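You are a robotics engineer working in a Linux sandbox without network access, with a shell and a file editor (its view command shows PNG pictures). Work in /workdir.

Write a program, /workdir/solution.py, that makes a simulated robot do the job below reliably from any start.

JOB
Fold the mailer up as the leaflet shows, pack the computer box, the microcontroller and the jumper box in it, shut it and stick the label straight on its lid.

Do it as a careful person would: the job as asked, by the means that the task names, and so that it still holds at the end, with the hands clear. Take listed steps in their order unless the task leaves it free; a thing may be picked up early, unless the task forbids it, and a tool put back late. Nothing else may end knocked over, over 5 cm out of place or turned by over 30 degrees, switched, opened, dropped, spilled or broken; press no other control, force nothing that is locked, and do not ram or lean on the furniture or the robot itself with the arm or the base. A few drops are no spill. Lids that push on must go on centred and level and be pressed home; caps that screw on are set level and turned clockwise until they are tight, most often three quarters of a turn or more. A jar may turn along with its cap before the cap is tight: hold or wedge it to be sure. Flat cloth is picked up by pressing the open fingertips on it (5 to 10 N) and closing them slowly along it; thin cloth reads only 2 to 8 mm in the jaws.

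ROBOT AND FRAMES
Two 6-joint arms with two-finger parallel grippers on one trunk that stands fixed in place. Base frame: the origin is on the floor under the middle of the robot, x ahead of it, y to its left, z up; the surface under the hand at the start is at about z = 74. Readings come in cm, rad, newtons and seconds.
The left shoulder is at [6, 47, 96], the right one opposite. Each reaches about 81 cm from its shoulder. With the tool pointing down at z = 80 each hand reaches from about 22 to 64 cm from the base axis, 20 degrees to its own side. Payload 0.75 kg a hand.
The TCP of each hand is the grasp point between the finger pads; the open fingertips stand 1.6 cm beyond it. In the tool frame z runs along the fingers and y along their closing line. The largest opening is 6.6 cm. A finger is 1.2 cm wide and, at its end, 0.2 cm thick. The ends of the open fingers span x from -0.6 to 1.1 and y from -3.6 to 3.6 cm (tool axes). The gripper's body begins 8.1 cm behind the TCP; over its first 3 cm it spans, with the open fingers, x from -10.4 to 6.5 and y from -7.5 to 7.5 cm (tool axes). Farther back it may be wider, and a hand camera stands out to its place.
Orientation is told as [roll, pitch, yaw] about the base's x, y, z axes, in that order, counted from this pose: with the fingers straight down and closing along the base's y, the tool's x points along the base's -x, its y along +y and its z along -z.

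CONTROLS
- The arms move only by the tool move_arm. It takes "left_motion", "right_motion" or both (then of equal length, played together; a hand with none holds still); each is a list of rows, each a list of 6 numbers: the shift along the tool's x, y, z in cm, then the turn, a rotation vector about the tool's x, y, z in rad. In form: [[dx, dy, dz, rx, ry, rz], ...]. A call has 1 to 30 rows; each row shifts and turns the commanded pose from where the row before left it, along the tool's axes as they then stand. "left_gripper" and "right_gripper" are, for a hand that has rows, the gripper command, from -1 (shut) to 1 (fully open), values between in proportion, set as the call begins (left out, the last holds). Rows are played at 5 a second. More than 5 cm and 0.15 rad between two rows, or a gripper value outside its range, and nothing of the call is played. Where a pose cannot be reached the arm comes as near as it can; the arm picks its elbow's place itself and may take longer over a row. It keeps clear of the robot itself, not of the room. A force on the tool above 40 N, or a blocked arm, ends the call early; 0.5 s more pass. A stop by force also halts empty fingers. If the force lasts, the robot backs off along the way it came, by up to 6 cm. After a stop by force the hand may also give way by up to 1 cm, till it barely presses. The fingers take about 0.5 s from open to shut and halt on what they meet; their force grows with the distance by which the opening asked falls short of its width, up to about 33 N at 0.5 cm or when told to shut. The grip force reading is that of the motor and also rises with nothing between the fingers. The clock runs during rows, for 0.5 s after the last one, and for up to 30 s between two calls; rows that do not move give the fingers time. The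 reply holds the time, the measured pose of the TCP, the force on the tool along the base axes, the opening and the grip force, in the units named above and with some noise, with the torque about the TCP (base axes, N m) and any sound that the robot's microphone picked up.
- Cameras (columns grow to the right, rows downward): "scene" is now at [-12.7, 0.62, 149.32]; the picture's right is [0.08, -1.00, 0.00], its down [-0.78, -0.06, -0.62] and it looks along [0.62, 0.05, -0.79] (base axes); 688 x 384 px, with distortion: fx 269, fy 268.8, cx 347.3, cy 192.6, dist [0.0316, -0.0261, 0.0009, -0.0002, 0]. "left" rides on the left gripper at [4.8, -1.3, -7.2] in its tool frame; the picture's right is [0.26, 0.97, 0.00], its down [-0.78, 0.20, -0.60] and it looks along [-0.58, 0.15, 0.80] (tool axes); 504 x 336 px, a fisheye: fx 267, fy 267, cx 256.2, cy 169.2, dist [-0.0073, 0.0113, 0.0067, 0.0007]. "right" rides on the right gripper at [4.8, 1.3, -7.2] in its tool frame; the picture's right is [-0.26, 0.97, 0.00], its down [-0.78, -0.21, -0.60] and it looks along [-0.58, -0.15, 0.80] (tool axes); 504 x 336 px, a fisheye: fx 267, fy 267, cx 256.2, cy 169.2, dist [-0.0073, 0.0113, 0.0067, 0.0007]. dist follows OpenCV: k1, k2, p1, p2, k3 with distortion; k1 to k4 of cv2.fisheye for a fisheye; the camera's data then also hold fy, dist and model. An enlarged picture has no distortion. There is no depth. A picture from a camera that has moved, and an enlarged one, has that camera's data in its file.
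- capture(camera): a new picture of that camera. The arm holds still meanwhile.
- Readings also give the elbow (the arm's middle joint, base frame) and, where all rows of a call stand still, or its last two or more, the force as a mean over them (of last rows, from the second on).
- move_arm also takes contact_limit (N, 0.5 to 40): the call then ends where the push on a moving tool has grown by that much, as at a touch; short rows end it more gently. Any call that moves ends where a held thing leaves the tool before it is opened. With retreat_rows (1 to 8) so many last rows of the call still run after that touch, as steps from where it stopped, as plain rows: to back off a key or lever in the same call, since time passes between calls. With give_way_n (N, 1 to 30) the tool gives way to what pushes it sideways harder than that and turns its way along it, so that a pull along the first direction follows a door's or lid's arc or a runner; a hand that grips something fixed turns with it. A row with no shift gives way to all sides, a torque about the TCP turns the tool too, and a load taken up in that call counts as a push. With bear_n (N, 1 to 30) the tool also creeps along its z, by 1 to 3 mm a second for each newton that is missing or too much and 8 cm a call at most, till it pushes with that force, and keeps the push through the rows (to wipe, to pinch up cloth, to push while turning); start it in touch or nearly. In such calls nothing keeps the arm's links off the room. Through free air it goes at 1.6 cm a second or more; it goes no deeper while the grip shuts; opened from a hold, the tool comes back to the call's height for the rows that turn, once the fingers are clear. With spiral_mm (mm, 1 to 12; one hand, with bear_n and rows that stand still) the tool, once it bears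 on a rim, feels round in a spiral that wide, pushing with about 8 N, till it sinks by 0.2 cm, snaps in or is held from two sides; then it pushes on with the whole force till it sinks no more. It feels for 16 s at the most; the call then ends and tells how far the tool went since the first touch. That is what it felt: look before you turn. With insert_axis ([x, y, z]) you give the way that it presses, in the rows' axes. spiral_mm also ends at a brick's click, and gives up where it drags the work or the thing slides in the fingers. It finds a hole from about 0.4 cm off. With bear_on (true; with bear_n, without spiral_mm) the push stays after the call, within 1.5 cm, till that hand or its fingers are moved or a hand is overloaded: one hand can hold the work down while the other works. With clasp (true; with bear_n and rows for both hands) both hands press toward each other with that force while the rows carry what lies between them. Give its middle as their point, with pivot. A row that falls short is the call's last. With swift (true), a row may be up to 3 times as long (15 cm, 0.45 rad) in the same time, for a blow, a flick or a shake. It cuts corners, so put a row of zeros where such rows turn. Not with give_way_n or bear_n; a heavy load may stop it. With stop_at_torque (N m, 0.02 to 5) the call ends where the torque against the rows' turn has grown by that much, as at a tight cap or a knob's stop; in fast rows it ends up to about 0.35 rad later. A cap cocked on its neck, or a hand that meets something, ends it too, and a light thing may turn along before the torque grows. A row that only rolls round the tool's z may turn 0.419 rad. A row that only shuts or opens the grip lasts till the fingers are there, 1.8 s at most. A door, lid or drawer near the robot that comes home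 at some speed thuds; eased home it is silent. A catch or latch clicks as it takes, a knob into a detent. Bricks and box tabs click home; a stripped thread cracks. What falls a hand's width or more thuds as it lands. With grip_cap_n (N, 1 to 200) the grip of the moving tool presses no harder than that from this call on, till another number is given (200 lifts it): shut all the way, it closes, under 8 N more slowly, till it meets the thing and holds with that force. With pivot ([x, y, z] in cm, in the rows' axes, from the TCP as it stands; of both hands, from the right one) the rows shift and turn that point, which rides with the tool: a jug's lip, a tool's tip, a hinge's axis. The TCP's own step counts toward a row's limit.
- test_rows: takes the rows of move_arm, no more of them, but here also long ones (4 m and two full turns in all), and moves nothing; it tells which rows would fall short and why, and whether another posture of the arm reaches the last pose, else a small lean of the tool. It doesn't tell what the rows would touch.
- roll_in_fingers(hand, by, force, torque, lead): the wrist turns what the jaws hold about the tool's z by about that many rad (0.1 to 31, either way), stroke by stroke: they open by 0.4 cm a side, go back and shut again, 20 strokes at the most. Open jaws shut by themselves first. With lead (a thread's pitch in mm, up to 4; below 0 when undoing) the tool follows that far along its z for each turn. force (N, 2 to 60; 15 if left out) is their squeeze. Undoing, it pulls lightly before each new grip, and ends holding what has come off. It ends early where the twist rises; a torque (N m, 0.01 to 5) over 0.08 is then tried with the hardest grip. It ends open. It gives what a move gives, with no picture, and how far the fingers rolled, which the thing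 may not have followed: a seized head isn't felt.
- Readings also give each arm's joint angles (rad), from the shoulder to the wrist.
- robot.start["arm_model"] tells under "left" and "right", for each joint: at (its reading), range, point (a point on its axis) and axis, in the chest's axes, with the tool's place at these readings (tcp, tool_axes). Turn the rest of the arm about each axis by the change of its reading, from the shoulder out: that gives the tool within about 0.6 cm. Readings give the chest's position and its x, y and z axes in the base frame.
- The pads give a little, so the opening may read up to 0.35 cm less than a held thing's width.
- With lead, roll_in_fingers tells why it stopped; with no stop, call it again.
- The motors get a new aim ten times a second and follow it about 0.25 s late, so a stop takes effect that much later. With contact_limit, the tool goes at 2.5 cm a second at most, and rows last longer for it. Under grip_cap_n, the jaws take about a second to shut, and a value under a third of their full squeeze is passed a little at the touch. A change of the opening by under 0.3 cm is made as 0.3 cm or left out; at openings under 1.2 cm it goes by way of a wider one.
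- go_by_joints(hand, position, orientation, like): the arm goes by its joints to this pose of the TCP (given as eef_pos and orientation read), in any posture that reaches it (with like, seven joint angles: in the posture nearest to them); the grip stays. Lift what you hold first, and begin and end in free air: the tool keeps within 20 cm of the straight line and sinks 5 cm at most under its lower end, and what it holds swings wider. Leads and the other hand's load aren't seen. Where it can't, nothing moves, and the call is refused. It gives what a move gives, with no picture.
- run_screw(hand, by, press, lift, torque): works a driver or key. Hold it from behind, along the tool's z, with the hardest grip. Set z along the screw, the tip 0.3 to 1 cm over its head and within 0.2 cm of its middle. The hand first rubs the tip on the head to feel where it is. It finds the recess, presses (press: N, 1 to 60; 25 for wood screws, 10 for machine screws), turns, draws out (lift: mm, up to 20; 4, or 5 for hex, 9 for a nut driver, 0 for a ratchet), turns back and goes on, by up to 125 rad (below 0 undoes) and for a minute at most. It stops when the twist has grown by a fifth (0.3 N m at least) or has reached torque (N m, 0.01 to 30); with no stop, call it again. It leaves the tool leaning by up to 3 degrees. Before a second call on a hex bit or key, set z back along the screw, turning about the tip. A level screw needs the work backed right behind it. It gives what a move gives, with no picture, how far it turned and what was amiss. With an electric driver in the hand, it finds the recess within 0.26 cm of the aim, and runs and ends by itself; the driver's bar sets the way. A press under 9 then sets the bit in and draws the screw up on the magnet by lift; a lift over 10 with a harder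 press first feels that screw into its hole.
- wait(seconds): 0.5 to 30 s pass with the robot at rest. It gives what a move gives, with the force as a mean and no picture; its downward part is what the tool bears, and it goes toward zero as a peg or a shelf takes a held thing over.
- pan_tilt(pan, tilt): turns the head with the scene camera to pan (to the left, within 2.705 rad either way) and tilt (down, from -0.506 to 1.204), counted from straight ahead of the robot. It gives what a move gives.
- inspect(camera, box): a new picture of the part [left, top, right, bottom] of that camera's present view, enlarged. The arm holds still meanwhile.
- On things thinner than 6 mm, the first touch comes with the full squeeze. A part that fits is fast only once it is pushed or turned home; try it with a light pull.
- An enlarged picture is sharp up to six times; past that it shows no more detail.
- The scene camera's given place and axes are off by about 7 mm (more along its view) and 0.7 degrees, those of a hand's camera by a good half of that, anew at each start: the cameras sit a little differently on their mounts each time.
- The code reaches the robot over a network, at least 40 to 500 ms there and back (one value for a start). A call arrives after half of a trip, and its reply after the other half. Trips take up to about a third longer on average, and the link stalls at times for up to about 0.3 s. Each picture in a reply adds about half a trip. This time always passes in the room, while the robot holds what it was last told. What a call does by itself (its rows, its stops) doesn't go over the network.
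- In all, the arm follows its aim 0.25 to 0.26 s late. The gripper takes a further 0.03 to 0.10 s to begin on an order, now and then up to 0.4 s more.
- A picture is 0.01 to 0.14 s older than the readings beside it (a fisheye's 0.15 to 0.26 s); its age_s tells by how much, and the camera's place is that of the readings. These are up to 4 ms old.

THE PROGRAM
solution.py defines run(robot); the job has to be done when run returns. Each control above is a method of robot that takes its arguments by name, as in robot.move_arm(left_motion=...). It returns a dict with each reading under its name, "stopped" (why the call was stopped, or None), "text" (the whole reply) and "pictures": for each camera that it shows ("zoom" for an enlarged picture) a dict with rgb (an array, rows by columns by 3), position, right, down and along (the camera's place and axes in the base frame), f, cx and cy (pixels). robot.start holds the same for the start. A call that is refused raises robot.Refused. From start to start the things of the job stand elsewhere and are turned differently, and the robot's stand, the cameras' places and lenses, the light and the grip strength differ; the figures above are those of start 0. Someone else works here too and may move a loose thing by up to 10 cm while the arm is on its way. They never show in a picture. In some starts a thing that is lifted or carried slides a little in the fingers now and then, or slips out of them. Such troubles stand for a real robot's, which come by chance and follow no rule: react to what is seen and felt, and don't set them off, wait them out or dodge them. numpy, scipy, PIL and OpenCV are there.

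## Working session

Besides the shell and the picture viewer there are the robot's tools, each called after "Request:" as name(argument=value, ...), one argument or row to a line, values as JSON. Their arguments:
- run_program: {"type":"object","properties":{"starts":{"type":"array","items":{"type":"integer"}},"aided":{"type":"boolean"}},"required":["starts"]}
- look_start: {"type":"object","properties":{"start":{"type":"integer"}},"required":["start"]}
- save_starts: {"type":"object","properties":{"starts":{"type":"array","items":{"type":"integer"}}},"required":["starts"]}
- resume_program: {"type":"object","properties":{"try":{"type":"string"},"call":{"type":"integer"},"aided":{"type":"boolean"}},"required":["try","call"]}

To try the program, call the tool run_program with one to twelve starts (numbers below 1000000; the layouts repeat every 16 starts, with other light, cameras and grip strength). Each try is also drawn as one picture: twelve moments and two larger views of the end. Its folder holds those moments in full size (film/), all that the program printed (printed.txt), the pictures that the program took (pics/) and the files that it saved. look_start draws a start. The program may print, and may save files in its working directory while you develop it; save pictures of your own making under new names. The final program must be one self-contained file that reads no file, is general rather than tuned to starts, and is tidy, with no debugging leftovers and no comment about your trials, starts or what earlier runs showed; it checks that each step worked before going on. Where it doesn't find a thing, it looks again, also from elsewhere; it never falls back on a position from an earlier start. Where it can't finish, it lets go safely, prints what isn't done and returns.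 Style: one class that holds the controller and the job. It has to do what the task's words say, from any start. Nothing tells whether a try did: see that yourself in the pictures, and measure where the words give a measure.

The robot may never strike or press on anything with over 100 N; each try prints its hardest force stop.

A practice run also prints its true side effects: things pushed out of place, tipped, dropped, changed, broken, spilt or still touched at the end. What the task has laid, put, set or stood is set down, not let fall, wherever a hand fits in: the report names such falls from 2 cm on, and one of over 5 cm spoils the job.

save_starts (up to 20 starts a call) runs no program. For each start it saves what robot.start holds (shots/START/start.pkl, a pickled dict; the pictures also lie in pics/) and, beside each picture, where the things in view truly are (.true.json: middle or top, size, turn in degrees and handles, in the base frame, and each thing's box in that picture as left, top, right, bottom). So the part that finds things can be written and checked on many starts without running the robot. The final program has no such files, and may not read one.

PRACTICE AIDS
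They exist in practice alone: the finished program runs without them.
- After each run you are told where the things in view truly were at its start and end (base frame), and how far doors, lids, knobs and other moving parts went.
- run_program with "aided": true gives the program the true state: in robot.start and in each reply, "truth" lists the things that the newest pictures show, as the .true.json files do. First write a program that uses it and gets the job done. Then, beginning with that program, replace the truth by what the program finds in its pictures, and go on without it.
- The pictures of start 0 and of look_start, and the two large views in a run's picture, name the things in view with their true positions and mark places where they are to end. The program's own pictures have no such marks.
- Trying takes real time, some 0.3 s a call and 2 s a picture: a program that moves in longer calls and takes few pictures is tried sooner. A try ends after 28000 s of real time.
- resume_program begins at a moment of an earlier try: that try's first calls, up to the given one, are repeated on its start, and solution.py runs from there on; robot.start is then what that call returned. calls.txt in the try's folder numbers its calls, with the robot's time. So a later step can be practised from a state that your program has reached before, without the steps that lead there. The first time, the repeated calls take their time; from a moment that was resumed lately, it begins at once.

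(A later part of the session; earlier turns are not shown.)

Request:
run_program(
  starts=[17,21,25,28,32,34,36,38,39,42,45,47],
  aided=true,
)

```text
start 17: the program ran to its end; ended at 1076 s after 525 calls; force stops 0; side effects: none; picture: runs/081_start17/film.png
truly, at the start (base frame, cm): mailer middle [34.2, -3.4, 74.1], turned -108.0 degrees; computer box middle [50.5, 10.4, 74.8], turned -82.0 degrees; mailer inside top [34.6, -3.5, 74.3], turned -108.0 degrees; microcontroller middle [40.4, -33.8, 74.8], turned -27.0 degrees; jumper box middle [60.7, 13.7, 74.8], turned 8.0 degrees; label middle [48.8, -32.9, 81.6], turned -89.0 degrees; mailer right back ear middle [39.2, -16.5, 74.1], turned to -0.0 degrees (shut 90.0, open 0.0); mailer right inner wall middle [28.5, -21.4, 74.2], turned to 0.0 degrees (shut 90.0, open 0.0); mailer right wall top middle [29.6, -18.2, 74.2], turned to 0.0 degrees (shut 90.0, open 0.0); mailer right outer wall middle [30.6, -14.8, 74.2], turned to 0.0 degrees (shut 90.0, open 0.0); mailer right lid wing middle [47.9, -18.2, 74.1], turned to 0.0 degrees (shut 90.0, open 0.0); mailer left front ear middle [29.3, 9.7, 74.1], turned to -0.0 degrees (shut 90.0, open 0.0); mailer front wall middle [25.9, -0.7, 74.1], turned to 0.0 degrees (shut 90.0, open 0.0); mailer left outer wall middle [37.9, 8.0, 74.1], turned to 0.0 degrees (shut 90.0, open 0.0); mailer right front ear middle [22.7, -11.2, 74.2], turned to -0.0 degrees (shut 90.0, open 0.0); label feeder middle [54.9, -32.8, 77.7], turned -89.0 degrees
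truly, at the end (base frame, cm): mailer middle [34.2, 0.2, 74.1], turned -93.0 degrees; label middle [34.2, -1.7, 80.5], turned -93.0 degrees; white frame sheet middle [38.5, 27.0, 75.4], turned -92.0 degrees; sheet rest middle [44.0, 27.0, 74.6], turned -90.0 degrees; peg strip middle [33.5, 45.5, 74.7], turned -90.0 degrees; mailer right wall top middle [33.7, -8.3, 80.4], turned to 92.1 degrees (shut 90.0, open 0.0); brown spacer sheet middle [49.5, 27.0, 75.4], turned -91.0 degrees; mailer left wall top middle [34.6, 8.7, 80.5], turned to 87.8 degrees (shut 90.0, open 0.0); oak back plate middle [43.8, 45.5, 75.6], turned -90.0 degrees; mailer right outer wall middle [33.7, -8.7, 77.3], turned to 89.6 degrees (shut 90.0, open 0.0); mailer right front ear middle [30.5, -8.2, 77.2], turned to 89.5 degrees (shut 90.0, open 0.0); mailer right inner wall middle [33.7, -8.0, 77.3], turned to 87.3 degrees (shut 90.0, open 0.0); mailer left outer wall middle [34.6, 9.0, 77.3], turned to 89.6 degrees (shut 90.0, open 0.0); mailer left front ear middle [31.4, 8.8, 77.2], turned to 89.5 degrees (shut 90.0, open 0.0); mailer right lid wing middle [33.9, -7.2, 77.9], turned to 97.8 degrees (shut 90.0, open 0.0); mailer left inner wall middle [34.6, 8.3, 77.4], turned to 91.6 degrees (shut 90.0, open 0.0)
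truly, parts that move: mailer right back ear turns from 90 (shut) to 0 (open) degrees: -0 at the start, -22.6 to 146.2 on the way, 89.5 at the end; mailer right inner wall turns from 90 (shut) to 0 (open) degrees: 0 at the start, 0 to 110.4 on the way, 87.3 at the end; mailer right wall top turns from 90 (shut) to 0 (open) degrees: 0 at the start, -0.4 to 100.5 on the way, 92.1 at the end; mailer right outer wall turns from 90 (shut) to 0 (open) degrees: 0 at the start, 0 to 90.5 on the way, 89.6 at the end; mailer right lid wing turns from 90 (shut) to 0 (open) degrees: 0 at the start, -9.2 to 164.2 on the way, 97.8 at the end; mailer left front ear turns from 90 (shut) to 0 (open) degrees: -0 at the start, -26.6 to 159.3 on the way, 89.5 at the end; mailer front wall turns from 90 (shut) to 0 (open) degrees: 0 at the start, 0 to 110.7 on the way, 89.4 at the end; mailer left outer wall turns from 90 (shut) to 0 (open) degrees: 0 at the start, 0 to 90.5 on the way, 89.6 at the end

start 21: the program ran to its end; ended at 1122 s after 547 calls; force stops 0; side effects: none; picture: runs/081_start21/film.png
truly, at the start (base frame, cm): mailer middle [27.0, 8.5, 74.1], turned -99.0 degrees; computer box middle [45.9, 25.5, 74.8], turned -110.0 degrees; mailer inside top [27.4, 8.5, 74.3], turned -99.0 degrees; microcontroller middle [31.9, -17.9, 74.8], turned 122.0 degrees; jumper box middle [56.3, 22.4, 74.8], turned 139.0 degrees; label middle [41.7, -18.4, 81.6], turned -89.0 degrees; mailer right back ear middle [33.9, -3.7, 74.1], turned to 0.0 degrees (shut 90.0, open 0.0); label feeder middle [47.8, -18.3, 77.7], turned -89.0 degrees; mailer right inner wall middle [24.2, -10.2, 74.1], turned to 0.0 degrees (shut 90.0, open 0.0); mailer right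 wall top middle [24.7, -6.8, 74.1], turned to 0.0 degrees (shut 90.0, open 0.0); mailer right lid wing middle [42.8, -4.0, 74.1], turned to 0.0 degrees (shut 90.0, open 0.0); mailer right outer wall middle [25.2, -3.3, 74.1], turned to -0.0 degrees (shut 90.0, open 0.0); mailer back wall middle [35.8, 7.2, 74.1], turned to -0.0 degrees (shut 90.0, open 0.0); mailer lid middle [44.3, 5.9, 74.1], turned to -0.0 degrees (shut 90.0, open 0.0); mailer right front ear middle [16.8, -1.0, 74.1], turned to -0.0 degrees (shut 90.0, open 0.0); mailer left outer wall middle [28.9, 20.4, 74.1], turned to -0.0 degrees (shut 90.0, open 0.0)
truly, at the end (base frame, cm): mailer middle [33.7, 8.2, 74.1], turned -97.0 degrees; label middle [33.6, 6.2, 80.4], turned -98.0 degrees; red thumb nut middle [37.5, -37.8, 79.3], turned -90.0 degrees; white frame sheet middle [33.5, 42.0, 75.4], turned -92.0 degrees; sheet rest middle [39.0, 42.0, 74.6], turned -90.0 degrees; mailer left wall top middle [34.7, 16.6, 80.5], turned to 88.1 degrees (shut 90.0, open 0.0); scorched cell middle [47.0, -30.1, 75.9], turned -90.0 degrees; brown spacer sheet middle [44.5, 42.0, 75.4], turned -91.0 degrees; mailer left front ear middle [31.6, 17.0, 77.2], turned to 89.5 degrees (shut 90.0, open 0.0); label feeder middle [47.8, -18.2, 77.7], turned -90.0 degrees; mailer left outer wall middle [34.8, 17.0, 77.3], turned to 89.6 degrees (shut 90.0, open 0.0); battery case lid middle [37.5, -44.0, 79.7], turned -90.0 degrees; mailer left inner wall middle [34.7, 16.3, 77.4], turned to 91.3 degrees (shut 90.0, open 0.0); mailer left lid wing middle [34.7, 15.7, 77.9], turned to 92.5 degrees (shut 90.0, open 0.0); battery case middle [37.5, -44.0, 77.2], turned -90.0 degrees; green kit board middle [37.5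, -44.0, 74.8], turned -90.0 degrees
truly, parts that move: mailer right back ear turns from 90 (shut) to 0 (open) degrees: 0 at the start, -19.8 to 144 on the way, 89.5 at the end; mailer right inner wall turns from 90 (shut) to 0 (open) degrees: 0 at the start, -0.2 to 110 on the way, 88.7 at the end; mailer right wall top turns from 90 (shut) to 0 (open) degrees: 0 at the start, -0.3 to 98.8 on the way, 90.6 at the end; mailer right lid wing turns from 90 (shut) to 0 (open) degrees: 0 at the start, -14.4 to 165.5 on the way, 98.7 at the end; mailer right outer wall turns from 90 (shut) to 0 (open) degrees: -0 at the start, -0.2 to 90.4 on the way, 89.6 at the end; mailer back wall turns from 90 (shut) to 0 (open) degrees: -0 at the start, -0.1 to 108.5 on the way, 90.9 at the end; mailer lid turns from 90 (shut) to 0 (open) degrees: -0 at the start, -6.7 to 91.5 on the way, 91.5 at the end; mailer right front ear turns from 90 (shut) to 0 (open) degrees: -0 at the start, -19.5 to 160.7 on the way, 89.5 at the end

start 25: the program ran to its end; ended at 1117 s after 543 calls; force stops 0; side effects: none; picture: runs/081_start25/film.png
truly, at the start (base frame, cm): mailer middle [32.7, 7.8, 74.1], turned -99.0 degrees; computer box middle [52.4, 25.5, 74.8], turned -31.0 degrees; mailer inside top [33.1, 7.7, 74.3], turned -99.0 degrees; microcontroller middle [42.0, -11.7, 74.8], turned -8.0 degrees; jumper box middle [65.5, 31.0, 74.8], turned -8.0 degrees; label middle [47.4, -18.1, 81.6], turned -85.0 degrees; label feeder middle [53.5, -17.5, 77.7], turned -85.0 degrees; mailer right back ear middle [39.6, -4.4, 74.1], turned to 0.0 degrees (shut 90.0, open 0.0); mailer right inner wall middle [29.9, -10.9, 74.1], turned to 0.0 degrees (shut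 90.0, open 0.0); mailer right wall top middle [30.4, -7.5, 74.1], turned to 0.0 degrees (shut 90.0, open 0.0); mailer right lid wing middle [48.5, -4.7, 74.1], turned to 0.0 degrees (shut 90.0, open 0.0); mailer right outer wall middle [30.9, -4.1, 74.1], turned to -0.0 degrees (shut 90.0, open 0.0); mailer left wall top middle [35.0, 23.1, 74.1], turned to 0.0 degrees (shut 90.0, open 0.0); mailer left outer wall middle [34.4, 19.7, 74.1], turned to -0.0 degrees (shut 90.0, open 0.0); mailer left inner wall middle [35.5, 26.5, 74.1], turned to 0.0 degrees (shut 90.0, open 0.0); scorched cell middle [52.0, -30.1, 75.9], turned -90.0 degrees
truly, at the end (base frame, cm): mailer middle [33.8, 8.8, 74.1], turned -95.0 degrees; label middle [33.3, 6.7, 80.4], turned -96.0 degrees; white frame sheet middle [38.5, 42.0, 75.4], turned -92.0 degrees; red thumb nut middle [42.5, -37.8, 79.3], turned -90.0 degrees; mailer left wall top middle [34.5, 17.3, 80.4], turned to 91.7 degrees (shut 90.0, open 0.0); sheet rest middle [44.0, 42.0, 74.6], turned -90.0 degrees; mailer left front ear middle [31.3, 17.5, 77.2], turned to 89.5 degrees (shut 90.0, open 0.0); mailer left outer wall middle [34.5, 17.6, 77.3], turned to 89.6 degrees (shut 90.0, open 0.0); mailer left inner wall middle [34.4, 16.9, 77.3], turned to 87.6 degrees (shut 90.0, open 0.0); mailer left lid wing middle [34.5, 16.4, 77.9], turned to 91.2 degrees (shut 90.0, open 0.0); battery case lid middle [42.5, -44.0, 79.7], turned -90.0 degrees; brass thumb nut middle [33.5, 54.2, 75.4], turned 90.0 degrees; brown spacer sheet middle [49.5, 42.0, 75.4], turned -91.0 degrees; scorched cell middle [52.0, -30.1, 75.9], turned -90.0 degrees; battery case middle [42.5, -44.0, 77.2], turned -90.0 degrees; label feeder middle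 [53.5, -17.5, 77.7], turned -86.0 degrees
truly, parts that move: mailer right back ear turns from 90 (shut) to 0 (open) degrees: 0 at the start, -21 to 148.8 on the way, 89.5 at the end; mailer right inner wall turns from 90 (shut) to 0 (open) degrees: 0 at the start, -0.1 to 102 on the way, 85.8 at the end; mailer right wall top turns from 90 (shut) to 0 (open) degrees: 0 at the start, -0.3 to 100.1 on the way, 93.5 at the end; mailer right lid wing turns from 90 (shut) to 0 (open) degrees: 0 at the start, -7.1 to 165.4 on the way, 98.7 at the end; mailer right outer wall turns from 90 (shut) to 0 (open) degrees: -0 at the start, -0.2 to 90.4 on the way, 89.6 at the end; mailer left wall top turns from 90 (shut) to 0 (open) degrees: 0 at the start, -0.1 to 99.8 on the way, 91.7 at the end; mailer left outer wall turns from 90 (shut) to 0 (open) degrees: -0 at the start, -0 to 90.9 on the way, 89.6 at the end; mailer left inner wall turns from 90 (shut) to 0 (open) degrees: 0 at the start, 0 to 109.2 on the way, 87.6 at the end

start 28: the program ran to its end; ended at 914 s after 481 calls; force stops 1, the hardest at 42 N; side effects: parcel right side is still touched; picture: runs/081_start28/film.png
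truly, at the start (base frame, cm): mailer middle [30.0, -12.3, 74.1], turned -88.0 degrees; computer box middle [44.0, 10.6, 74.8], turned -100.0 degrees; mailer inside top [30.4, -12.3, 74.3], turned -88.0 degrees; microcontroller middle [32.5, -36.2, 74.8], turned -4.0 degrees; jumper box middle [57.4, 8.4, 74.8], turned -175.0 degrees; label middle [43.5, -33.3, 81.6], turned -87.0 degrees; mailer left back ear middle [38.2, -0.9, 74.1], turned to 0.0 degrees (shut 90.0, open 0.0); mailer left outer wall middle [29.5, -0.3, 74.1], turned to -0.0 degrees (shut 90.0, open 0.0); mailer left wall top middle [29.3, 3.2, 74.1], turned to 0.0 degrees (shut 90.0, open 0.0); label feeder middle [49.6, -32.9, 77.7], turned -87.0 degrees; mailer right back ear middle [39.1, -22.9, 74.1], turned to 0.0 degrees (shut 90.0, open 0.0); mailer right wall top middle [30.7, -27.8, 74.1], turned to 0.0 degrees (shut 90.0, open 0.0); mailer left inner wall middle [29.2, 6.6, 74.1], turned to 0.0 degrees (shut 90.0, open 0.0); mailer right inner wall middle [30.8, -31.2, 74.1], turned to 0.0 degrees (shut 90.0, open 0.0); mailer right outer wall middle [30.5, -24.3, 74.1], turned to -0.0 degrees (shut 90.0, open 0.0); mailer left lid wing middle [47.0, -1.5, 74.1], turned to 0.0 degrees (shut 90.0, open 0.0)
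truly, at the end (base frame, cm): mailer middle [26.1, 3.9, 76.3], turned -117.0 degrees; computer box middle [50.1, 2.1, 74.8], turned 168.0 degrees; microcontroller middle [32.5, -36.2, 74.8], turned -4.0 degrees; jumper box middle [60.3, 18.5, 74.8], turned 175.0 degrees; label middle [43.5, -33.3, 81.6], turned -87.0 degrees; red thumb nut middle [37.5, -52.8, 79.3], turned -90.0 degrees; white frame sheet middle [33.5, 27.0, 75.4], turned -92.0 degrees; battery case lid middle [37.5, -59.0, 79.7], turned -90.0 degrees; sheet rest middle [39.0, 27.0, 74.6], turned -90.0 degrees; brass thumb nut middle [28.5, 39.2, 75.4], turned 90.0 degrees; battery case middle [37.5, -59.0, 77.2], turned -90.0 degrees; mailer left wall top middle [32.2, 10.3, 82.1], turned to 92.1 degrees (shut 90.0, open 0.0); brown spacer sheet middle [44.5, 27.0, 75.4], turned -91.0 degrees; brass thumb nut middle [28.5, 43.4, 75.4], turned 90.0 degrees; scorched cell middle [47.0, -45.0, 75.9], turned -90.0 degrees; mailer left outer wall middle [31.3, 11.2, 79.3], turned to 89.6 degrees (shut 90.0, open 0.0)
truly, parts that move: mailer left back ear turns from 90 (shut) to 0 (open) degrees: 0 at the start, -27.4 to 144.3 on the way, 89.5 at the end; mailer left outer wall turns from 90 (shut) to 0 (open) degrees: -0 at the start, -0 to 90.5 on the way, 89.6 at the end; mailer left wall top turns from 90 (shut) to 0 (open) degrees: 0 at the start, -0.2 to 99.8 on the way, 92.1 at the end; mailer right back ear turns from 90 (shut) to 0 (open) degrees: 0 at the start, -21.3 to 148.8 on the way, 89.5 at the end; mailer right wall top turns from 90 (shut) to 0 (open) degrees: 0 at the start, -0.3 to 99.9 on the way, 83.3 at the end; mailer left inner wall turns from 90 (shut) to 0 (open) degrees: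 0 at the start, 0 to 110.1 on the way, 87.2 at the end; mailer right inner wall turns from 90 (shut) to 0 (open) degrees: 0 at the start, 0 to 110.7 on the way, 96 at the end; mailer right outer wall turns from 90 (shut) to 0 (open) degrees: -0 at the start, -0.1 to 90.5 on the way, 89.6 at the end

start 32: the program ran to its end; ended at 1193 s after 553 calls; force stops 1, the hardest at 40 N; side effects: none; picture: runs/081_start32/film.png
truly, at the start (base frame, cm): mailer middle [29.5, -3.5, 74.1], turned -97.0 degrees; computer box middle [44.5, 16.0, 74.8], turned -68.0 degrees; mailer inside top [29.9, -3.6, 74.3], turned -97.0 degrees; microcontroller middle [27.9, -30.6, 74.8], turned -17.0 degrees; jumper box middle [59.0, 16.8, 74.8], turned -118.0 degrees; label middle [41.1, -26.2, 81.6], turned -89.0 degrees; label feeder middle [47.2, -26.2, 77.7], turned -89.0 degrees; mailer right back ear middle [36.7, -15.5, 74.1], turned to 0.0 degrees (shut 90.0, open 0.0); mailer right lid wing middle [45.6, -15.7, 74.1], turned to 0.0 degrees (shut 90.0, open 0.0); mailer right inner wall middle [27.1, -22.3, 74.1], turned to 0.0 degrees (shut 90.0, open 0.0); mailer right wall top middle [27.6, -18.9, 74.1], turned to 0.0 degrees (shut 90.0, open 0.0); mailer right outer wall middle [28.0, -15.4, 74.1], turned to -0.0 degrees (shut 90.0, open 0.0); scorched cell middle [47.0, -40.1, 75.9], turned -90.0 degrees; red thumb nut middle [37.5, -47.8, 79.3], turned -90.0 degrees; mailer left wall top middle [31.5, 11.9, 74.1], turned to 0.0 degrees (shut 90.0, open 0.0); mailer left outer wall middle [31.1, 8.4, 74.1], turned to -0.0 degrees (shut 90.0, open 0.0)
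truly, at the end (base frame, cm): mailer middle [33.0, 0.6, 74.1], turned -96.0 degrees; label middle [32.5, -1.3, 80.4], turned -97.0 degrees; white frame sheet middle [33.5, 32.0, 75.4], turned -92.0 degrees; sheet rest middle [39.0, 32.0, 74.6], turned -90.0 degrees; brown spacer sheet middle [44.5, 32.0, 75.4], turned -91.0 degrees; brass thumb nut middle [28.5, 44.2, 75.4], turned 90.0 degrees; label feeder middle [47.2, -26.2, 77.7], turned -90.0 degrees; red thumb nut middle [37.5, -47.8, 79.3], turned -90.0 degrees; brass thumb nut middle [28.5, 48.4, 75.4], turned 90.0 degrees; mailer left wall top middle [33.9, 9.1, 80.4], turned to 91.8 degrees (shut 90.0, open 0.0); mailer right wall top middle [32.2, -7.9, 80.5], turned to 85.1 degrees (shut 90.0, open 0.0); mailer left outer wall middle [33.9, 9.4, 77.3], turned to 89.6 degrees (shut 90.0, open 0.0); mailer left front ear middle [30.7, 9.4, 77.2], turned to 89.5 degrees (shut 90.0, open 0.0); mailer right outer wall middle [32.2, -8.2, 77.3], turned to 89.6 degrees (shut 90.0, open 0.0); mailer left inner wall middle [33.9, 8.7, 77.3], turned to 87.6 degrees (shut 90.0, open 0.0); mailer right inner wall middle [32.2, -7.5, 77.4], turned to 94.2 degrees (shut 90.0, open 0.0)
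truly, parts that move: mailer right back ear turns from 90 (shut) to 0 (open) degrees: 0 at the start, -18.8 to 147.3 on the way, 89.5 at the end; mailer right lid wing turns from 90 (shut) to 0 (open) degrees: 0 at the start, -6.3 to 164.1 on the way, 97.7 at the end; mailer right inner wall turns from 90 (shut) to 0 (open) degrees: 0 at the start, -0.2 to 110.1 on the way, 94.2 at the end; mailer right wall top turns from 90 (shut) to 0 (open) degrees: 0 at the start, -0.4 to 100 on the way, 85.1 at the end; mailer right outer wall turns from 90 (shut) to 0 (open) degrees: -0 at the start, -0.2 to 90.5 on the way, 89.6 at the end; mailer left wall top turns from 90 (shut) to 0 (open) degrees: 0 at the start, -0.2 to 100.4 on the way, 91.8 at the end; mailer left outer wall turns from 90 (shut) to 0 (open) degrees: -0 at the start, -0 to 90.5 on the way, 89.6 at the end; mailer left inner wall turns from 90 (shut) to 0 (open) degrees: 0 at the start, -0.4 to 110.2 on the way, 87.6 at the end

start 34: the program ran to its end; ended at 1283 s after 606 calls; force stops 0; side effects: none; picture: runs/081_start34/film.png
truly, at the start (base frame, cm): mailer middle [32.1, 2.5, 74.1], turned -82.0 degrees; computer box middle [44.6, 26.9, 74.8], turned -83.0 degrees; mailer inside top [32.5, 2.5, 74.3], turned -82.0 degrees; microcontroller middle [23.3, -20.9, 74.8], turned 33.0 degrees; jumper box middle [55.4, 31.6, 74.8], turned -22.0 degrees; label middle [42.2, -17.6, 81.6], turned -82.0 degrees; mailer right outer wall middle [33.7, -9.4, 74.1], turned to -0.0 degrees (shut 90.0, open 0.0); mailer right wall top middle [34.2, -12.9, 74.1], turned to 0.0 degrees (shut 90.0, open 0.0); mailer right back ear middle [42.2, -7.2, 74.1], turned to 0.0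 degrees (shut 90.0, open 0.0); mailer right inner wall middle [34.7, -16.3, 74.1], turned to 0.0 degrees (shut 90.0, open 0.0); mailer right front ear middle [25.0, -9.6, 74.1], turned to -0.0 degrees (shut 90.0, open 0.0); label feeder middle [48.2, -16.7, 77.7], turned -82.0 degrees; mailer back wall middle [40.8, 3.7, 74.1], turned to -0.0 degrees (shut 90.0, open 0.0); mailer front wall middle [23.4, 1.3, 74.1], turned to 0.0 degrees (shut 90.0, open 0.0); mailer right lid wing middle [50.8, -5.1, 74.1], turned to 0.0 degrees (shut 90.0, open 0.0); mailer left wall top middle [30.0, 17.8, 74.1], turned to 0.0 degrees (shut 90.0, open 0.0)
truly, at the end (base frame, cm): mailer middle [33.8, 9.5, 74.1], turned -97.0 degrees; label middle [33.6, 7.5, 80.4], turned -98.0 degrees; white frame sheet middle [33.5, 42.0, 75.4], turned -92.0 degrees; red thumb nut middle [37.5, -37.8, 79.3], turned -90.0 degrees; sheet rest middle [39.0, 42.0, 74.6], turned -90.0 degrees; mailer left wall top middle [34.9, 18.0, 80.4], turned to 91.8 degrees (shut 90.0, open 0.0); brown spacer sheet middle [44.5, 42.0, 75.4], turned -91.0 degrees; mailer left front ear middle [31.7, 18.4, 77.2], turned to 89.5 degrees (shut 90.0, open 0.0); mailer left outer wall middle [34.9, 18.3, 77.3], turned to 89.6 degrees (shut 90.0, open 0.0); scorched cell middle [47.0, -30.0, 75.9], turned -90.0 degrees; mailer left inner wall middle [34.8, 17.6, 77.3], turned to 87.5 degrees (shut 90.0, open 0.0); mailer left lid wing middle [34.9, 16.9, 77.9], turned to 96.5 degrees (shut 90.0, open 0.0); battery case lid middle [37.5, -44.0, 79.7], turned -90.0 degrees; label feeder middle [48.2, -16.7, 77.7], turned -82.0 degrees; battery case middle [37.5, -44.0, 77.2], turned -90.0 degrees; brass thumb nut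 middle [28.5, 54.2, 75.4], turned 90.0 degrees
truly, parts that move: mailer right outer wall turns from 90 (shut) to 0 (open) degrees: -0 at the start, -0.6 to 90.5 on the way, 89.6 at the end; mailer right wall top turns from 90 (shut) to 0 (open) degrees: 0 at the start, -0.2 to 99.3 on the way, 88.6 at the end; mailer right back ear turns from 90 (shut) to 0 (open) degrees: 0 at the start, -19.6 to 152.9 on the way, 89.5 at the end; mailer right inner wall turns from 90 (shut) to 0 (open) degrees: 0 at the start, -0.2 to 110.5 on the way, 90.7 at the end; mailer right front ear turns from 90 (shut) to 0 (open) degrees: -0 at the start, -20.8 to 160.9 on the way, 89.5 at the end; mailer back wall turns from 90 (shut) to 0 (open) degrees: -0 at the start, -0 to 108.7 on the way, 91 at the end; mailer front wall turns from 90 (shut) to 0 (open) degrees: 0 at the start, 0 to 109 on the way, 89.4 at the end; mailer right lid wing turns from 90 (shut) to 0 (open) degrees: 0 at the start, -6.8 to 165.1 on the way, 98.3 at the end

start 36: the program ran to its end; ended at 962 s after 459 calls; force stops 6, the hardest at 58 N; side effects: none; picture: runs/081_start36/film.png
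truly, at the start (base frame, cm): mailer middle [28.7, 8.8, 74.1], turned -102.0 degrees; computer box middle [45.1, 25.6, 74.8], turned -96.0 degrees; mailer inside top [29.1, 8.7, 74.3], turned -102.0 degrees; microcontroller middle [36.0, -11.7, 74.8], turned -26.0 degrees; jumper box middle [57.1, 28.2, 74.8], turned -155.0 degrees; label middle [42.7, -17.6, 81.6], turned -83.0 degrees; mailer right outer wall middle [26.2, -2.9, 74.1], turned to -0.0 degrees (shut 90.0, open 0.0); mailer right wall top middle [25.5, -6.3, 74.1], turned to 0.0 degrees (shut 90.0, open 0.0); mailer right back ear middle [34.9, -3.7, 74.1], turned to 0.0 degrees (shut 90.0, open 0.0); mailer right inner wall middle [24.8, -9.7, 74.1], turned to 0.0 degrees (shut 90.0, open 0.0); mailer left wall top middle [31.9, 24.0, 74.1], turned to 0.0 degrees (shut 90.0, open 0.0); mailer left outer wall middle [31.2, 20.6, 74.1], turned to -0.0 degrees (shut 90.0, open 0.0); mailer left inner wall middle [32.6, 27.3, 74.1], turned to 0.0 degrees (shut 90.0, open 0.0); mailer left back ear middle [39.4, 17.8, 74.1], turned to 0.0 degrees (shut 90.0, open 0.0); mailer right front ear middle [17.9, -0.1, 74.1], turned to -0.0 degrees (shut 90.0, open 0.0); mailer back wall middle [37.3, 7.0, 74.1], turned to -0.0 degrees (shut 90.0, open 0.0)
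truly, at the end (base frame, cm): mailer middle [33.4, 6.8, 74.1], turned -96.0 degrees; computer box middle [33.9, 9.0, 75.1], turned 174.0 degrees; mailer inside top [33.8, 6.8, 74.3], turned -96.0 degrees; microcontroller middle [39.2, -16.5, 74.8], turned -24.0 degrees; jumper box middle [59.7, 28.0, 74.8], turned 84.0 degrees; label middle [42.7, -17.5, 81.5], turned -83.0 degrees; red thumb nut middle [37.5, -37.8, 79.3], turned -90.0 degrees; white frame sheet middle [33.5, 42.0, 75.4], turned -92.0 degrees; sheet rest middle [39.0, 42.0, 74.6], turned -90.0 degrees; brown spacer sheet middle [44.5, 42.0, 75.4], turned -91.0 degrees; scorched cell middle [47.0, -30.1, 75.9], turned -90.0 degrees; battery case lid middle [37.5, -44.0, 79.7], turned -90.0 degrees; brass thumb nut middle [28.5, 54.2, 75.4], turned 90.0 degrees; cell middle [47.0, -35.1, 75.9], turned -90.0 degrees; mailer right lid wing middle [38.4, -3.7, 86.0], turned to -6.7 degrees (shut 90.0, open 0.0); battery case middle [37.5, -44.0, 77.2], turned -90.0 degrees
truly, parts that move: mailer right outer wall turns from 90 (shut) to 0 (open) degrees: -0 at the start, -0 to 90.5 on the way, 89.6 at the end; mailer right wall top turns from 90 (shut) to 0 (open) degrees: 0 at the start, -0.3 to 100.2 on the way, 86.9 at the end; mailer right back ear turns from 90 (shut) to 0 (open) degrees: 0 at the start, -22.4 to 149.8 on the way, 89.5 at the end; mailer right inner wall turns from 90 (shut) to 0 (open) degrees: 0 at the start, -0.2 to 109.4 on the way, 92.5 at the end; mailer left wall top turns from 90 (shut) to 0 (open) degrees: 0 at the start, -0.2 to 100 on the way, 90 at the end; mailer left outer wall turns from 90 (shut) to 0 (open) degrees: -0 at the start, -0 to 90.4 on the way, 89.6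 at the end; mailer left inner wall turns from 90 (shut) to 0 (open) degrees: 0 at the start, 0 to 109.8 on the way, 89.3 at the end; mailer left back ear turns from 90 (shut) to 0 (open) degrees: 0 at the start, -27.2 to 146.9 on the way, 89.5 at the end

start 38: the program ran to its end; ended at 1151 s after 612 calls; force stops 0; side effects: none; picture: runs/081_start38/film.png
truly, at the start (base frame, cm): mailer middle [35.8, 6.2, 74.1], turned -102.0 degrees; computer box middle [48.6, 22.6, 74.8], turned -92.0 degrees; mailer inside top [36.2, 6.1, 74.3], turned -102.0 degrees; microcontroller middle [36.8, -19.7, 74.8], turned 127.0 degrees; jumper box middle [58.8, 24.8, 74.8], turned -96.0 degrees; label middle [48.1, -22.2, 81.6], turned -84.0 degrees; mailer left outer wall middle [38.4, 17.9, 74.1], turned to -0.0 degrees (shut 90.0, open 0.0); mailer left wall top middle [39.1, 21.3, 74.1], turned to 0.0 degrees (shut 90.0, open 0.0); mailer left inner wall middle [39.8, 24.7, 74.1], turned to 0.0 degrees (shut 90.0, open 0.0); mailer left front ear middle [29.7, 18.8, 74.1], turned to -0.0 degrees (shut 90.0, open 0.0); mailer left back ear middle [46.6, 15.1, 74.1], turned to 0.0 degrees (shut 90.0, open 0.0); mailer front wall middle [27.2, 8.1, 74.1], turned to 0.0 degrees (shut 90.0, open 0.0); mailer right front ear middle [25.0, -2.7, 74.1], turned to -0.0 degrees (shut 90.0, open 0.0); white frame sheet middle [38.5, 37.0, 75.4], turned -92.0 degrees; mailer right outer wall middle [33.2, -5.5, 74.1], turned to -0.0 degrees (shut 90.0, open 0.0); mailer right wall top middle [32.5, -8.9, 74.1], turned to 0.0 degrees (shut 90.0, open 0.0)
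truly, at the end (base frame, cm): mailer middle [34.3, 4.8, 74.1], turned -100.0 degrees; computer box middle [34.9, 7.7, 75.1], turned -12.0 degrees; microcontroller middle [34.7, 0.5, 75.1], turned 171.0 degrees; jumper box middle [35.4, 7.6, 76.8], turned -12.0 degrees; label middle [48.1, -22.2, 81.6], turned -84.0 degrees; white frame sheet middle [38.5, 37.0, 75.4], turned -92.0 degrees; sheet rest middle [44.0, 37.0, 74.6], turned -90.0 degrees; red thumb nut middle [42.5, -42.8, 79.3], turned -90.0 degrees; brass thumb nut middle [33.5, 49.2, 75.4], turned 90.0 degrees; mailer left wall top middle [35.8, 13.2, 80.5], turned to 82.7 degrees (shut 90.0, open 0.0); mailer left lid wing middle [35.3, 12.4, 81.6], turned to 92.0 degrees (shut 90.0, open 0.0); mailer left front ear middle [32.7, 13.8, 77.1], turned to 89.5 degrees (shut 90.0, open 0.0); mailer left outer wall middle [35.8, 13.6, 77.3], turned to 89.6 degrees (shut 90.0, open 0.0); brown spacer sheet middle [49.5, 37.0, 75.4], turned -91.0 degrees; mailer left inner wall middle [35.7, 12.9, 77.4], turned to 96.6 degrees (shut 90.0, open 0.0); brass thumb nut middle [33.5, 53.4, 75.4], turned 90.0 degrees
truly, parts that move: mailer left outer wall turns from 90 (shut) to 0 (open) degrees: -0 at the start, -0 to 90.5 on the way, 89.6 at the end; mailer left wall top turns from 90 (shut) to 0 (open) degrees: 0 at the start, -0.2 to 99.3 on the way, 82.7 at the end; mailer left inner wall turns from 90 (shut) to 0 (open) degrees: 0 at the start, 0 to 109.7 on the way, 96.6 at the end; mailer left front ear turns from 90 (shut) to 0 (open) degrees: -0 at the start, -26.3 to 158.4 on the way, 89.5 at the end; mailer left back ear turns from 90 (shut) to 0 (open) degrees: 0 at the start, -29.5 to 141.9 on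 the way, 89.5 at the end; mailer front wall turns from 90 (shut) to 0 (open) degrees: 0 at the start, 0 to 109.9 on the way, 90.8 at the end; mailer right front ear turns from 90 (shut) to 0 (open) degrees: -0 at the start, -22.4 to 157.1 on the way, 89.5 at the end; mailer right outer wall turns from 90 (shut) to 0 (open) degrees: -0 at the start, -0.1 to 90.4 on the way, 89.6 at the end

start 39: the program ran to its end; ended at 1276 s after 536 calls; force stops 0; side effects: none; picture: runs/081_start39/film.png
truly, at the start (base frame, cm): mailer middle [30.6, 3.9, 74.1], turned -78.0 degrees; computer box middle [43.1, 26.5, 74.8], turned -76.0 degrees; mailer inside top [31.0, 4.0, 74.3], turned -78.0 degrees; microcontroller middle [32.8, -21.9, 74.8], turned 1.0 degrees; jumper box middle [54.9, 25.4, 74.8], turned -138.0 degrees; label middle [39.8, -16.7, 81.6], turned -95.0 degrees; label feeder middle [45.9, -17.2, 77.7], turned -95.0 degrees; mailer right inner wall middle [34.6, -14.6, 74.1], turned to 0.0 degrees (shut 90.0, open 0.0); mailer right wall top middle [33.9, -11.3, 74.1], turned to 0.0 degrees (shut 90.0, open 0.0); mailer right outer wall middle [33.2, -7.9, 74.1], turned to -0.0 degrees (shut 90.0, open 0.0); mailer right back ear middle [41.4, -5.1, 74.1], turned to 0.0 degrees (shut 90.0, open 0.0); scorched cell middle [47.0, -30.1, 75.9], turned -90.0 degrees; mailer right front ear middle [24.5, -8.7, 74.1], turned to -0.0 degrees (shut 90.0, open 0.0); mailer right lid wing middle [49.8, -2.3, 74.1], turned to 0.0 degrees (shut 90.0, open 0.0); red thumb nut middle [37.5, -37.8, 79.3], turned -90.0 degrees; mailer back wall middle [39.3, 5.7, 74.1], turned to -0.0 degrees (shut 90.0, open 0.0)
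truly, at the end (base frame, cm): mailer middle [34.1, 10.7, 74.1], turned -96.0 degrees; label middle [34.1, 9.0, 80.4], turned -97.0 degrees; white frame sheet middle [33.5, 42.0, 75.4], turned -92.0 degrees; red thumb nut middle [37.5, -37.8, 79.3], turned -90.0 degrees; mailer left wall top middle [34.9, 19.2, 80.4], turned to 91.5 degrees (shut 90.0, open 0.0); sheet rest middle [39.0, 42.0, 74.6], turned -90.0 degrees; label feeder middle [45.9, -17.2, 77.7], turned -95.0 degrees; mailer left front ear middle [31.8, 19.5, 77.2], turned to 89.5 degrees (shut 90.0, open 0.0); mailer left outer wall middle [34.9, 19.6, 77.3], turned to 89.6 degrees (shut 90.0, open 0.0); brown spacer sheet middle [44.5, 42.0, 75.4], turned -91.0 degrees; mailer left inner wall middle [34.9, 18.8, 77.3], turned to 87.9 degrees (shut 90.0, open 0.0); mailer left lid wing middle [34.9, 18.2, 77.9], turned to 96.0 degrees (shut 90.0, open 0.0); scorched cell middle [47.0, -30.1, 75.9], turned -90.0 degrees; battery case lid middle [37.5, -44.0, 79.7], turned -90.0 degrees; cell middle [47.0, -35.1, 75.9], turned -90.0 degrees; brass thumb nut middle [28.5, 54.2, 75.4], turned 90.0 degrees
truly, parts that move: mailer right inner wall turns from 90 (shut) to 0 (open) degrees: 0 at the start, 0 to 110.2 on the way, 88.5 at the end; mailer right wall top turns from 90 (shut) to 0 (open) degrees: 0 at the start, -0.2 to 100.3 on the way, 90.9 at the end; mailer right outer wall turns from 90 (shut) to 0 (open) degrees: -0 at the start, -0 to 90.6 on the way, 89.6 at the end; mailer right back ear turns from 90 (shut) to 0 (open) degrees: 0 at the start, -21.4 to 155.7 on the way, 89.5 at the end; mailer right front ear turns from 90 (shut) to 0 (open) degrees: -0 at the start, -19.3 to 161.7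 on the way, 89.7 at the end; mailer right lid wing turns from 90 (shut) to 0 (open) degrees: 0 at the start, -8.8 to 165.1 on the way, 98.6 at the end; mailer back wall turns from 90 (shut) to 0 (open) degrees: -0 at the start, -0 to 109.1 on the way, 90.9 at the end; mailer left inner wall turns from 90 (shut) to 0 (open) degrees: 0 at the start, 0 to 110.3 on the way, 87.9 at the end

start 42: the program ran to its end; ended at 1331 s after 611 calls; force stops 0; side effects: none; picture: runs/081_start42/film.png
truly, at the start (base frame, cm): mailer middle [27.0, 6.2, 74.1], turned -110.0 degrees; computer box middle [59.7, 32.0, 74.8], turned -79.0 degrees; mailer inside top [27.4, 6.1, 74.3], turned -110.0 degrees; microcontroller middle [28.3, -19.5, 74.8], turned -22.0 degrees; jumper box middle [58.5, 8.5, 74.8], turned 130.0 degrees; label middle [43.7, -17.4, 81.6], turned -85.0 degrees; mailer right back ear middle [31.3, -7.1, 74.1], turned to 0.0 degrees (shut 90.0, open 0.0); mailer left inner wall middle [33.5, 24.0, 74.1], turned to 0.0 degrees (shut 90.0, open 0.0); mailer left back ear middle [38.9, 13.6, 74.1], turned to 0.0 degrees (shut 90.0, open 0.0); mailer left wall top middle [32.3, 20.8, 74.1], turned to 0.0 degrees (shut 90.0, open 0.0); mailer right lid wing middle [39.9, -9.2, 74.1], turned to 0.0 degrees (shut 90.0, open 0.0); mailer left outer wall middle [31.1, 17.5, 74.1], turned to -0.0 degrees (shut 90.0, open 0.0); mailer left lid wing middle [46.8, 9.6, 74.1], turned to 0.0 degrees (shut 90.0, open 0.0); mailer right outer wall middle [22.8, -5.0, 74.1], turned to -0.0 degrees (shut 90.0, open 0.0); mailer right wall top middle [21.6, -8.3, 74.1], turned to 0.0 degrees (shut 90.0, open 0.0); mailer back wall middle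 [35.3, 3.2, 74.1], turned to -0.0 degrees (shut 90.0, open 0.0)
truly, at the end (base frame, cm): mailer middle [33.7, 6.5, 74.1], turned -96.0 degrees; computer box middle [34.3, 9.2, 75.1], turned -6.0 degrees; mailer inside top [34.1, 6.4, 74.3], turned -96.0 degrees; microcontroller middle [33.7, 2.7, 75.1], turned 175.0 degrees; jumper box middle [65.0, 16.0, 77.3], turned 133.0 degrees; label middle [43.7, -17.4, 81.6], turned -85.0 degrees; red thumb nut middle [37.5, -37.8, 79.3], turned -90.0 degrees; white frame sheet middle [33.5, 42.0, 75.4], turned -92.0 degrees; mailer left lid wing middle [40.6, 15.8, 86.0], turned to 1.0 degrees (shut 90.0, open 0.0); sheet rest middle [39.0, 42.0, 74.6], turned -90.0 degrees; mailer left wall top middle [34.6, 14.9, 80.5], turned to 87.3 degrees (shut 90.0, open 0.0); scorched cell middle [47.0, -30.1, 75.9], turned -90.0 degrees; battery case lid middle [37.5, -44.0, 79.7], turned -90.0 degrees; brown spacer sheet middle [44.5, 42.0, 75.4], turned -91.0 degrees; cell middle [47.0, -35.1, 75.9], turned -90.0 degrees; mailer left front ear middle [31.5, 15.3, 77.2], turned to 89.5 degrees (shut 90.0, open 0.0)
truly, parts that move: mailer right back ear turns from 90 (shut) to 0 (open) degrees: 0 at the start, -22.4 to 152 on the way, 89.5 at the end; mailer left inner wall turns from 90 (shut) to 0 (open) degrees: 0 at the start, 0 to 110 on the way, 92 at the end; mailer left back ear turns from 90 (shut) to 0 (open) degrees: 0 at the start, -27.5 to 139.6 on the way, 89.5 at the end; mailer left wall top turns from 90 (shut) to 0 (open) degrees: 0 at the start, -0.1 to 99.1 on the way, 87.3 at the end; mailer right lid wing turns from 90 (shut) to 0 (open) degrees: 0 at the start, -10.2 to 0.1 on the way, -7.4 at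 the end; mailer left outer wall turns from 90 (shut) to 0 (open) degrees: -0 at the start, -0 to 90.4 on the way, 89.6 at the end; mailer left lid wing turns from 90 (shut) to 0 (open) degrees: 0 at the start, 0 to 14.3 on the way, 1 at the end; mailer right outer wall turns from 90 (shut) to 0 (open) degrees: -0 at the start, -0.2 to 90.5 on the way, 89.6 at the end

start 45: the program ran to its end; ended at 1302 s after 584 calls; force stops 0; side effects: none; picture: runs/081_start45/film.png
truly, at the start (base frame, cm): mailer middle [34.6, 10.3, 74.1], turned -112.0 degrees; computer box middle [51.8, 25.7, 74.8], turned -92.0 degrees; mailer inside top [34.9, 10.1, 74.3], turned -112.0 degrees; microcontroller middle [38.6, -13.5, 74.8], turned 17.0 degrees; jumper box middle [60.6, 31.6, 74.8], turned -67.0 degrees; label middle [48.6, -16.9, 81.6], turned -90.0 degrees; mailer right wall top middle [28.7, -4.1, 74.1], turned to 0.0 degrees (shut 90.0, open 0.0); mailer right inner wall middle [27.4, -7.3, 74.1], turned to 0.0 degrees (shut 90.0, open 0.0); mailer right outer wall middle [30.0, -0.9, 74.1], turned to -0.0 degrees (shut 90.0, open 0.0); mailer left inner wall middle [41.7, 27.8, 74.1], turned to 0.0 degrees (shut 90.0, open 0.0); white frame sheet middle [38.5, 42.0, 75.4], turned -92.0 degrees; mailer left wall top middle [40.4, 24.6, 74.1], turned to 0.0 degrees (shut 90.0, open 0.0); mailer right front ear middle [22.4, 3.4, 74.1], turned to -0.0 degrees (shut 90.0, open 0.0); mailer right back ear middle [38.4, -3.2, 74.1], turned to 0.0 degrees (shut 90.0, open 0.0); mailer left outer wall middle [39.1, 21.4, 74.1], turned to -0.0 degrees (shut 90.0, open 0.0); mailer left front ear middle [30.7, 23.7, 74.1], turned to -0.0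 degrees (shut 90.0, open 0.0)
truly, at the end (base frame, cm): mailer middle [33.9, 10.3, 74.1], turned -97.0 degrees; label middle [45.7, -16.3, 74.0], turned -95.0 degrees; white frame sheet middle [38.5, 42.0, 75.4], turned -92.0 degrees; mailer left wall top middle [34.8, 18.7, 80.4], turned to 91.7 degrees (shut 90.0, open 0.0); red thumb nut middle [42.5, -37.8, 79.3], turned -90.0 degrees; mailer left outer wall middle [34.9, 19.1, 77.3], turned to 89.6 degrees (shut 90.0, open 0.0); sheet rest middle [44.0, 42.0, 74.6], turned -90.0 degrees; mailer left inner wall middle [34.8, 18.4, 77.3], turned to 87.7 degrees (shut 90.0, open 0.0); mailer left lid wing middle [34.8, 17.8, 77.9], turned to 93.3 degrees (shut 90.0, open 0.0); brass thumb nut middle [33.5, 54.2, 75.4], turned 90.0 degrees; brown spacer sheet middle [49.5, 42.0, 75.4], turned -91.0 degrees; battery case lid middle [42.5, -44.0, 79.7], turned -90.0 degrees; scorched cell middle [52.0, -30.1, 75.9], turned -90.0 degrees; battery case middle [42.5, -44.0, 77.2], turned -90.0 degrees; mailer lid middle [33.9, 10.3, 80.2], turned to 91.2 degrees (shut 90.0, open 0.0); cell middle [52.0, -35.1, 75.9], turned -90.0 degrees
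truly, parts that move: mailer right wall top turns from 90 (shut) to 0 (open) degrees: 0 at the start, -0.3 to 100.2 on the way, 84.2 at the end; mailer right inner wall turns from 90 (shut) to 0 (open) degrees: 0 at the start, -0.1 to 110.4 on the way, 95.1 at the end; mailer right outer wall turns from 90 (shut) to 0 (open) degrees: -0 at the start, -0.6 to 90.6 on the way, 89.6 at the end; mailer left inner wall turns from 90 (shut) to 0 (open) degrees: 0 at the start, 0 to 109.2 on the way, 87.7 at the end; mailer left wall top turns from 90 (shut) to 0 (open) degrees: 0 at the start, -0.1 to 100.2 on the way, 91.7 at the end; mailer right front ear turns from 90 (shut) to 0 (open) degrees: -0 at the start, -22.8 to 166.3 on the way, 89.5 at the end; mailer right back ear turns from 90 (shut) to 0 (open) degrees: 0 at the start, -21.2 to 150.8 on the way, 89.5 at the end; mailer left outer wall turns from 90 (shut) to 0 (open) degrees: -0 at the start, -0 to 90.5 on the way, 89.6 at the end

start 47: the program ran to its end; ended at 1280 s after 549 calls; force stops 0; side effects: none; picture: runs/081_start47/film.png
truly, at the start (base frame, cm): mailer middle [33.6, -1.4, 74.1], turned -79.0 degrees; computer box middle [47.6, 21.0, 74.8], turned -79.0 degrees; mailer inside top [34.0, -1.3, 74.3], turned -79.0 degrees; microcontroller middle [40.0, -26.4, 74.8], turned 164.0 degrees; jumper box middle [59.1, 23.5, 74.8], turned -145.0 degrees; label middle [46.2, -22.4, 81.6], turned -81.0 degrees; mailer left outer wall middle [31.4, 10.4, 74.1], turned to -0.0 degrees (shut 90.0, open 0.0); mailer left wall top middle [30.7, 13.8, 74.1], turned to 0.0 degrees (shut 90.0, open 0.0); mailer left back ear middle [40.1, 11.1, 74.1], turned to 0.0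 degrees (shut 90.0, open 0.0); mailer left inner wall middle [30.1, 17.2, 74.1], turned to 0.0 degrees (shut 90.0, open 0.0); mailer left front ear middle [23.0, 7.8, 74.1], turned to -0.0 degrees (shut 90.0, open 0.0); mailer back wall middle [42.3, 0.3, 74.1], turned to -0.0 degrees (shut 90.0, open 0.0); mailer left lid wing middle [48.9, 11.8, 74.1], turned to 0.0 degrees (shut 90.0, open 0.0); mailer front wall middle [25.0, -3.0, 74.1], turned to 0.0 degrees (shut 90.0, open 0.0); mailer lid middle [50.8, 1.9, 74.1], turned to -0.0 degrees (shut 90.0, open 0.0); mailer right outer wall middle [35.9, -13.1, 74.1], turned to -0.0 degrees (shut 90.0, open 0.0)
truly, at the end (base frame, cm): mailer middle [34.0, 3.5, 74.1], turned -98.0 degrees; label middle [33.9, 1.8, 80.4], turned -99.0 degrees; white frame sheet middle [38.5, 37.0, 75.4], turned -92.0 degrees; red thumb nut middle [42.5, -42.8, 79.3], turned -90.0 degrees; sheet rest middle [44.0, 37.0, 74.6], turned -90.0 degrees; mailer left wall top middle [35.1, 12.0, 80.4], turned to 91.8 degrees (shut 90.0, open 0.0); brass thumb nut middle [33.5, 49.2, 75.4], turned 90.0 degrees; mailer left front ear middle [32.0, 12.4, 77.2], turned to 89.5 degrees (shut 90.0, open 0.0); mailer left outer wall middle [35.2, 12.3, 77.3], turned to 89.6 degrees (shut 90.0, open 0.0); brown spacer sheet middle [49.5, 37.0, 75.4], turned -91.0 degrees; mailer left inner wall middle [35.1, 11.6, 77.3], turned to 87.5 degrees (shut 90.0, open 0.0); mailer left lid wing middle [35.1, 10.9, 77.9], turned to 96.8 degrees (shut 90.0, open 0.0); mailer right wall top middle [32.9, -4.9, 80.5], turned to 86.7 degrees (shut 90.0, open 0.0); label feeder middle [52.2, -21.4, 77.7], turned -81.0 degrees; scorched cell middle [52.0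, -35.0, 75.9], turned -90.0 degrees; battery case lid middle [42.5, -49.0, 79.7], turned -90.0 degrees
truly, parts that move: mailer left outer wall turns from 90 (shut) to 0 (open) degrees: -0 at the start, -0 to 90.4 on the way, 89.6 at the end; mailer left wall top turns from 90 (shut) to 0 (open) degrees: 0 at the start, -0.2 to 100.6 on the way, 91.8 at the end; mailer left back ear turns from 90 (shut) to 0 (open) degrees: 0 at the start, -26.7 to 145.4 on the way, 89.5 at the end; mailer left inner wall turns from 90 (shut) to 0 (open) degrees: 0 at the start, -0.7 to 110.4 on the way, 87.5 at the end; mailer left front ear turns from 90 (shut) to 0 (open) degrees: -0 at the start, -26.3 to 152.9 on the way, 89.5 at the end; mailer back wall turns from 90 (shut) to 0 (open) degrees: -0 at the start, -0.1 to 109.3 on the way, 90.9 at the end; mailer left lid wing turns from 90 (shut) to 0 (open) degrees: 0 at the start, 0 to 162.3 on the way, 96.8 at the end; mailer front wall turns from 90 (shut) to 0 (open) degrees: 0 at the start, 0 to 146.2 on the way, 89.4 at the end
```

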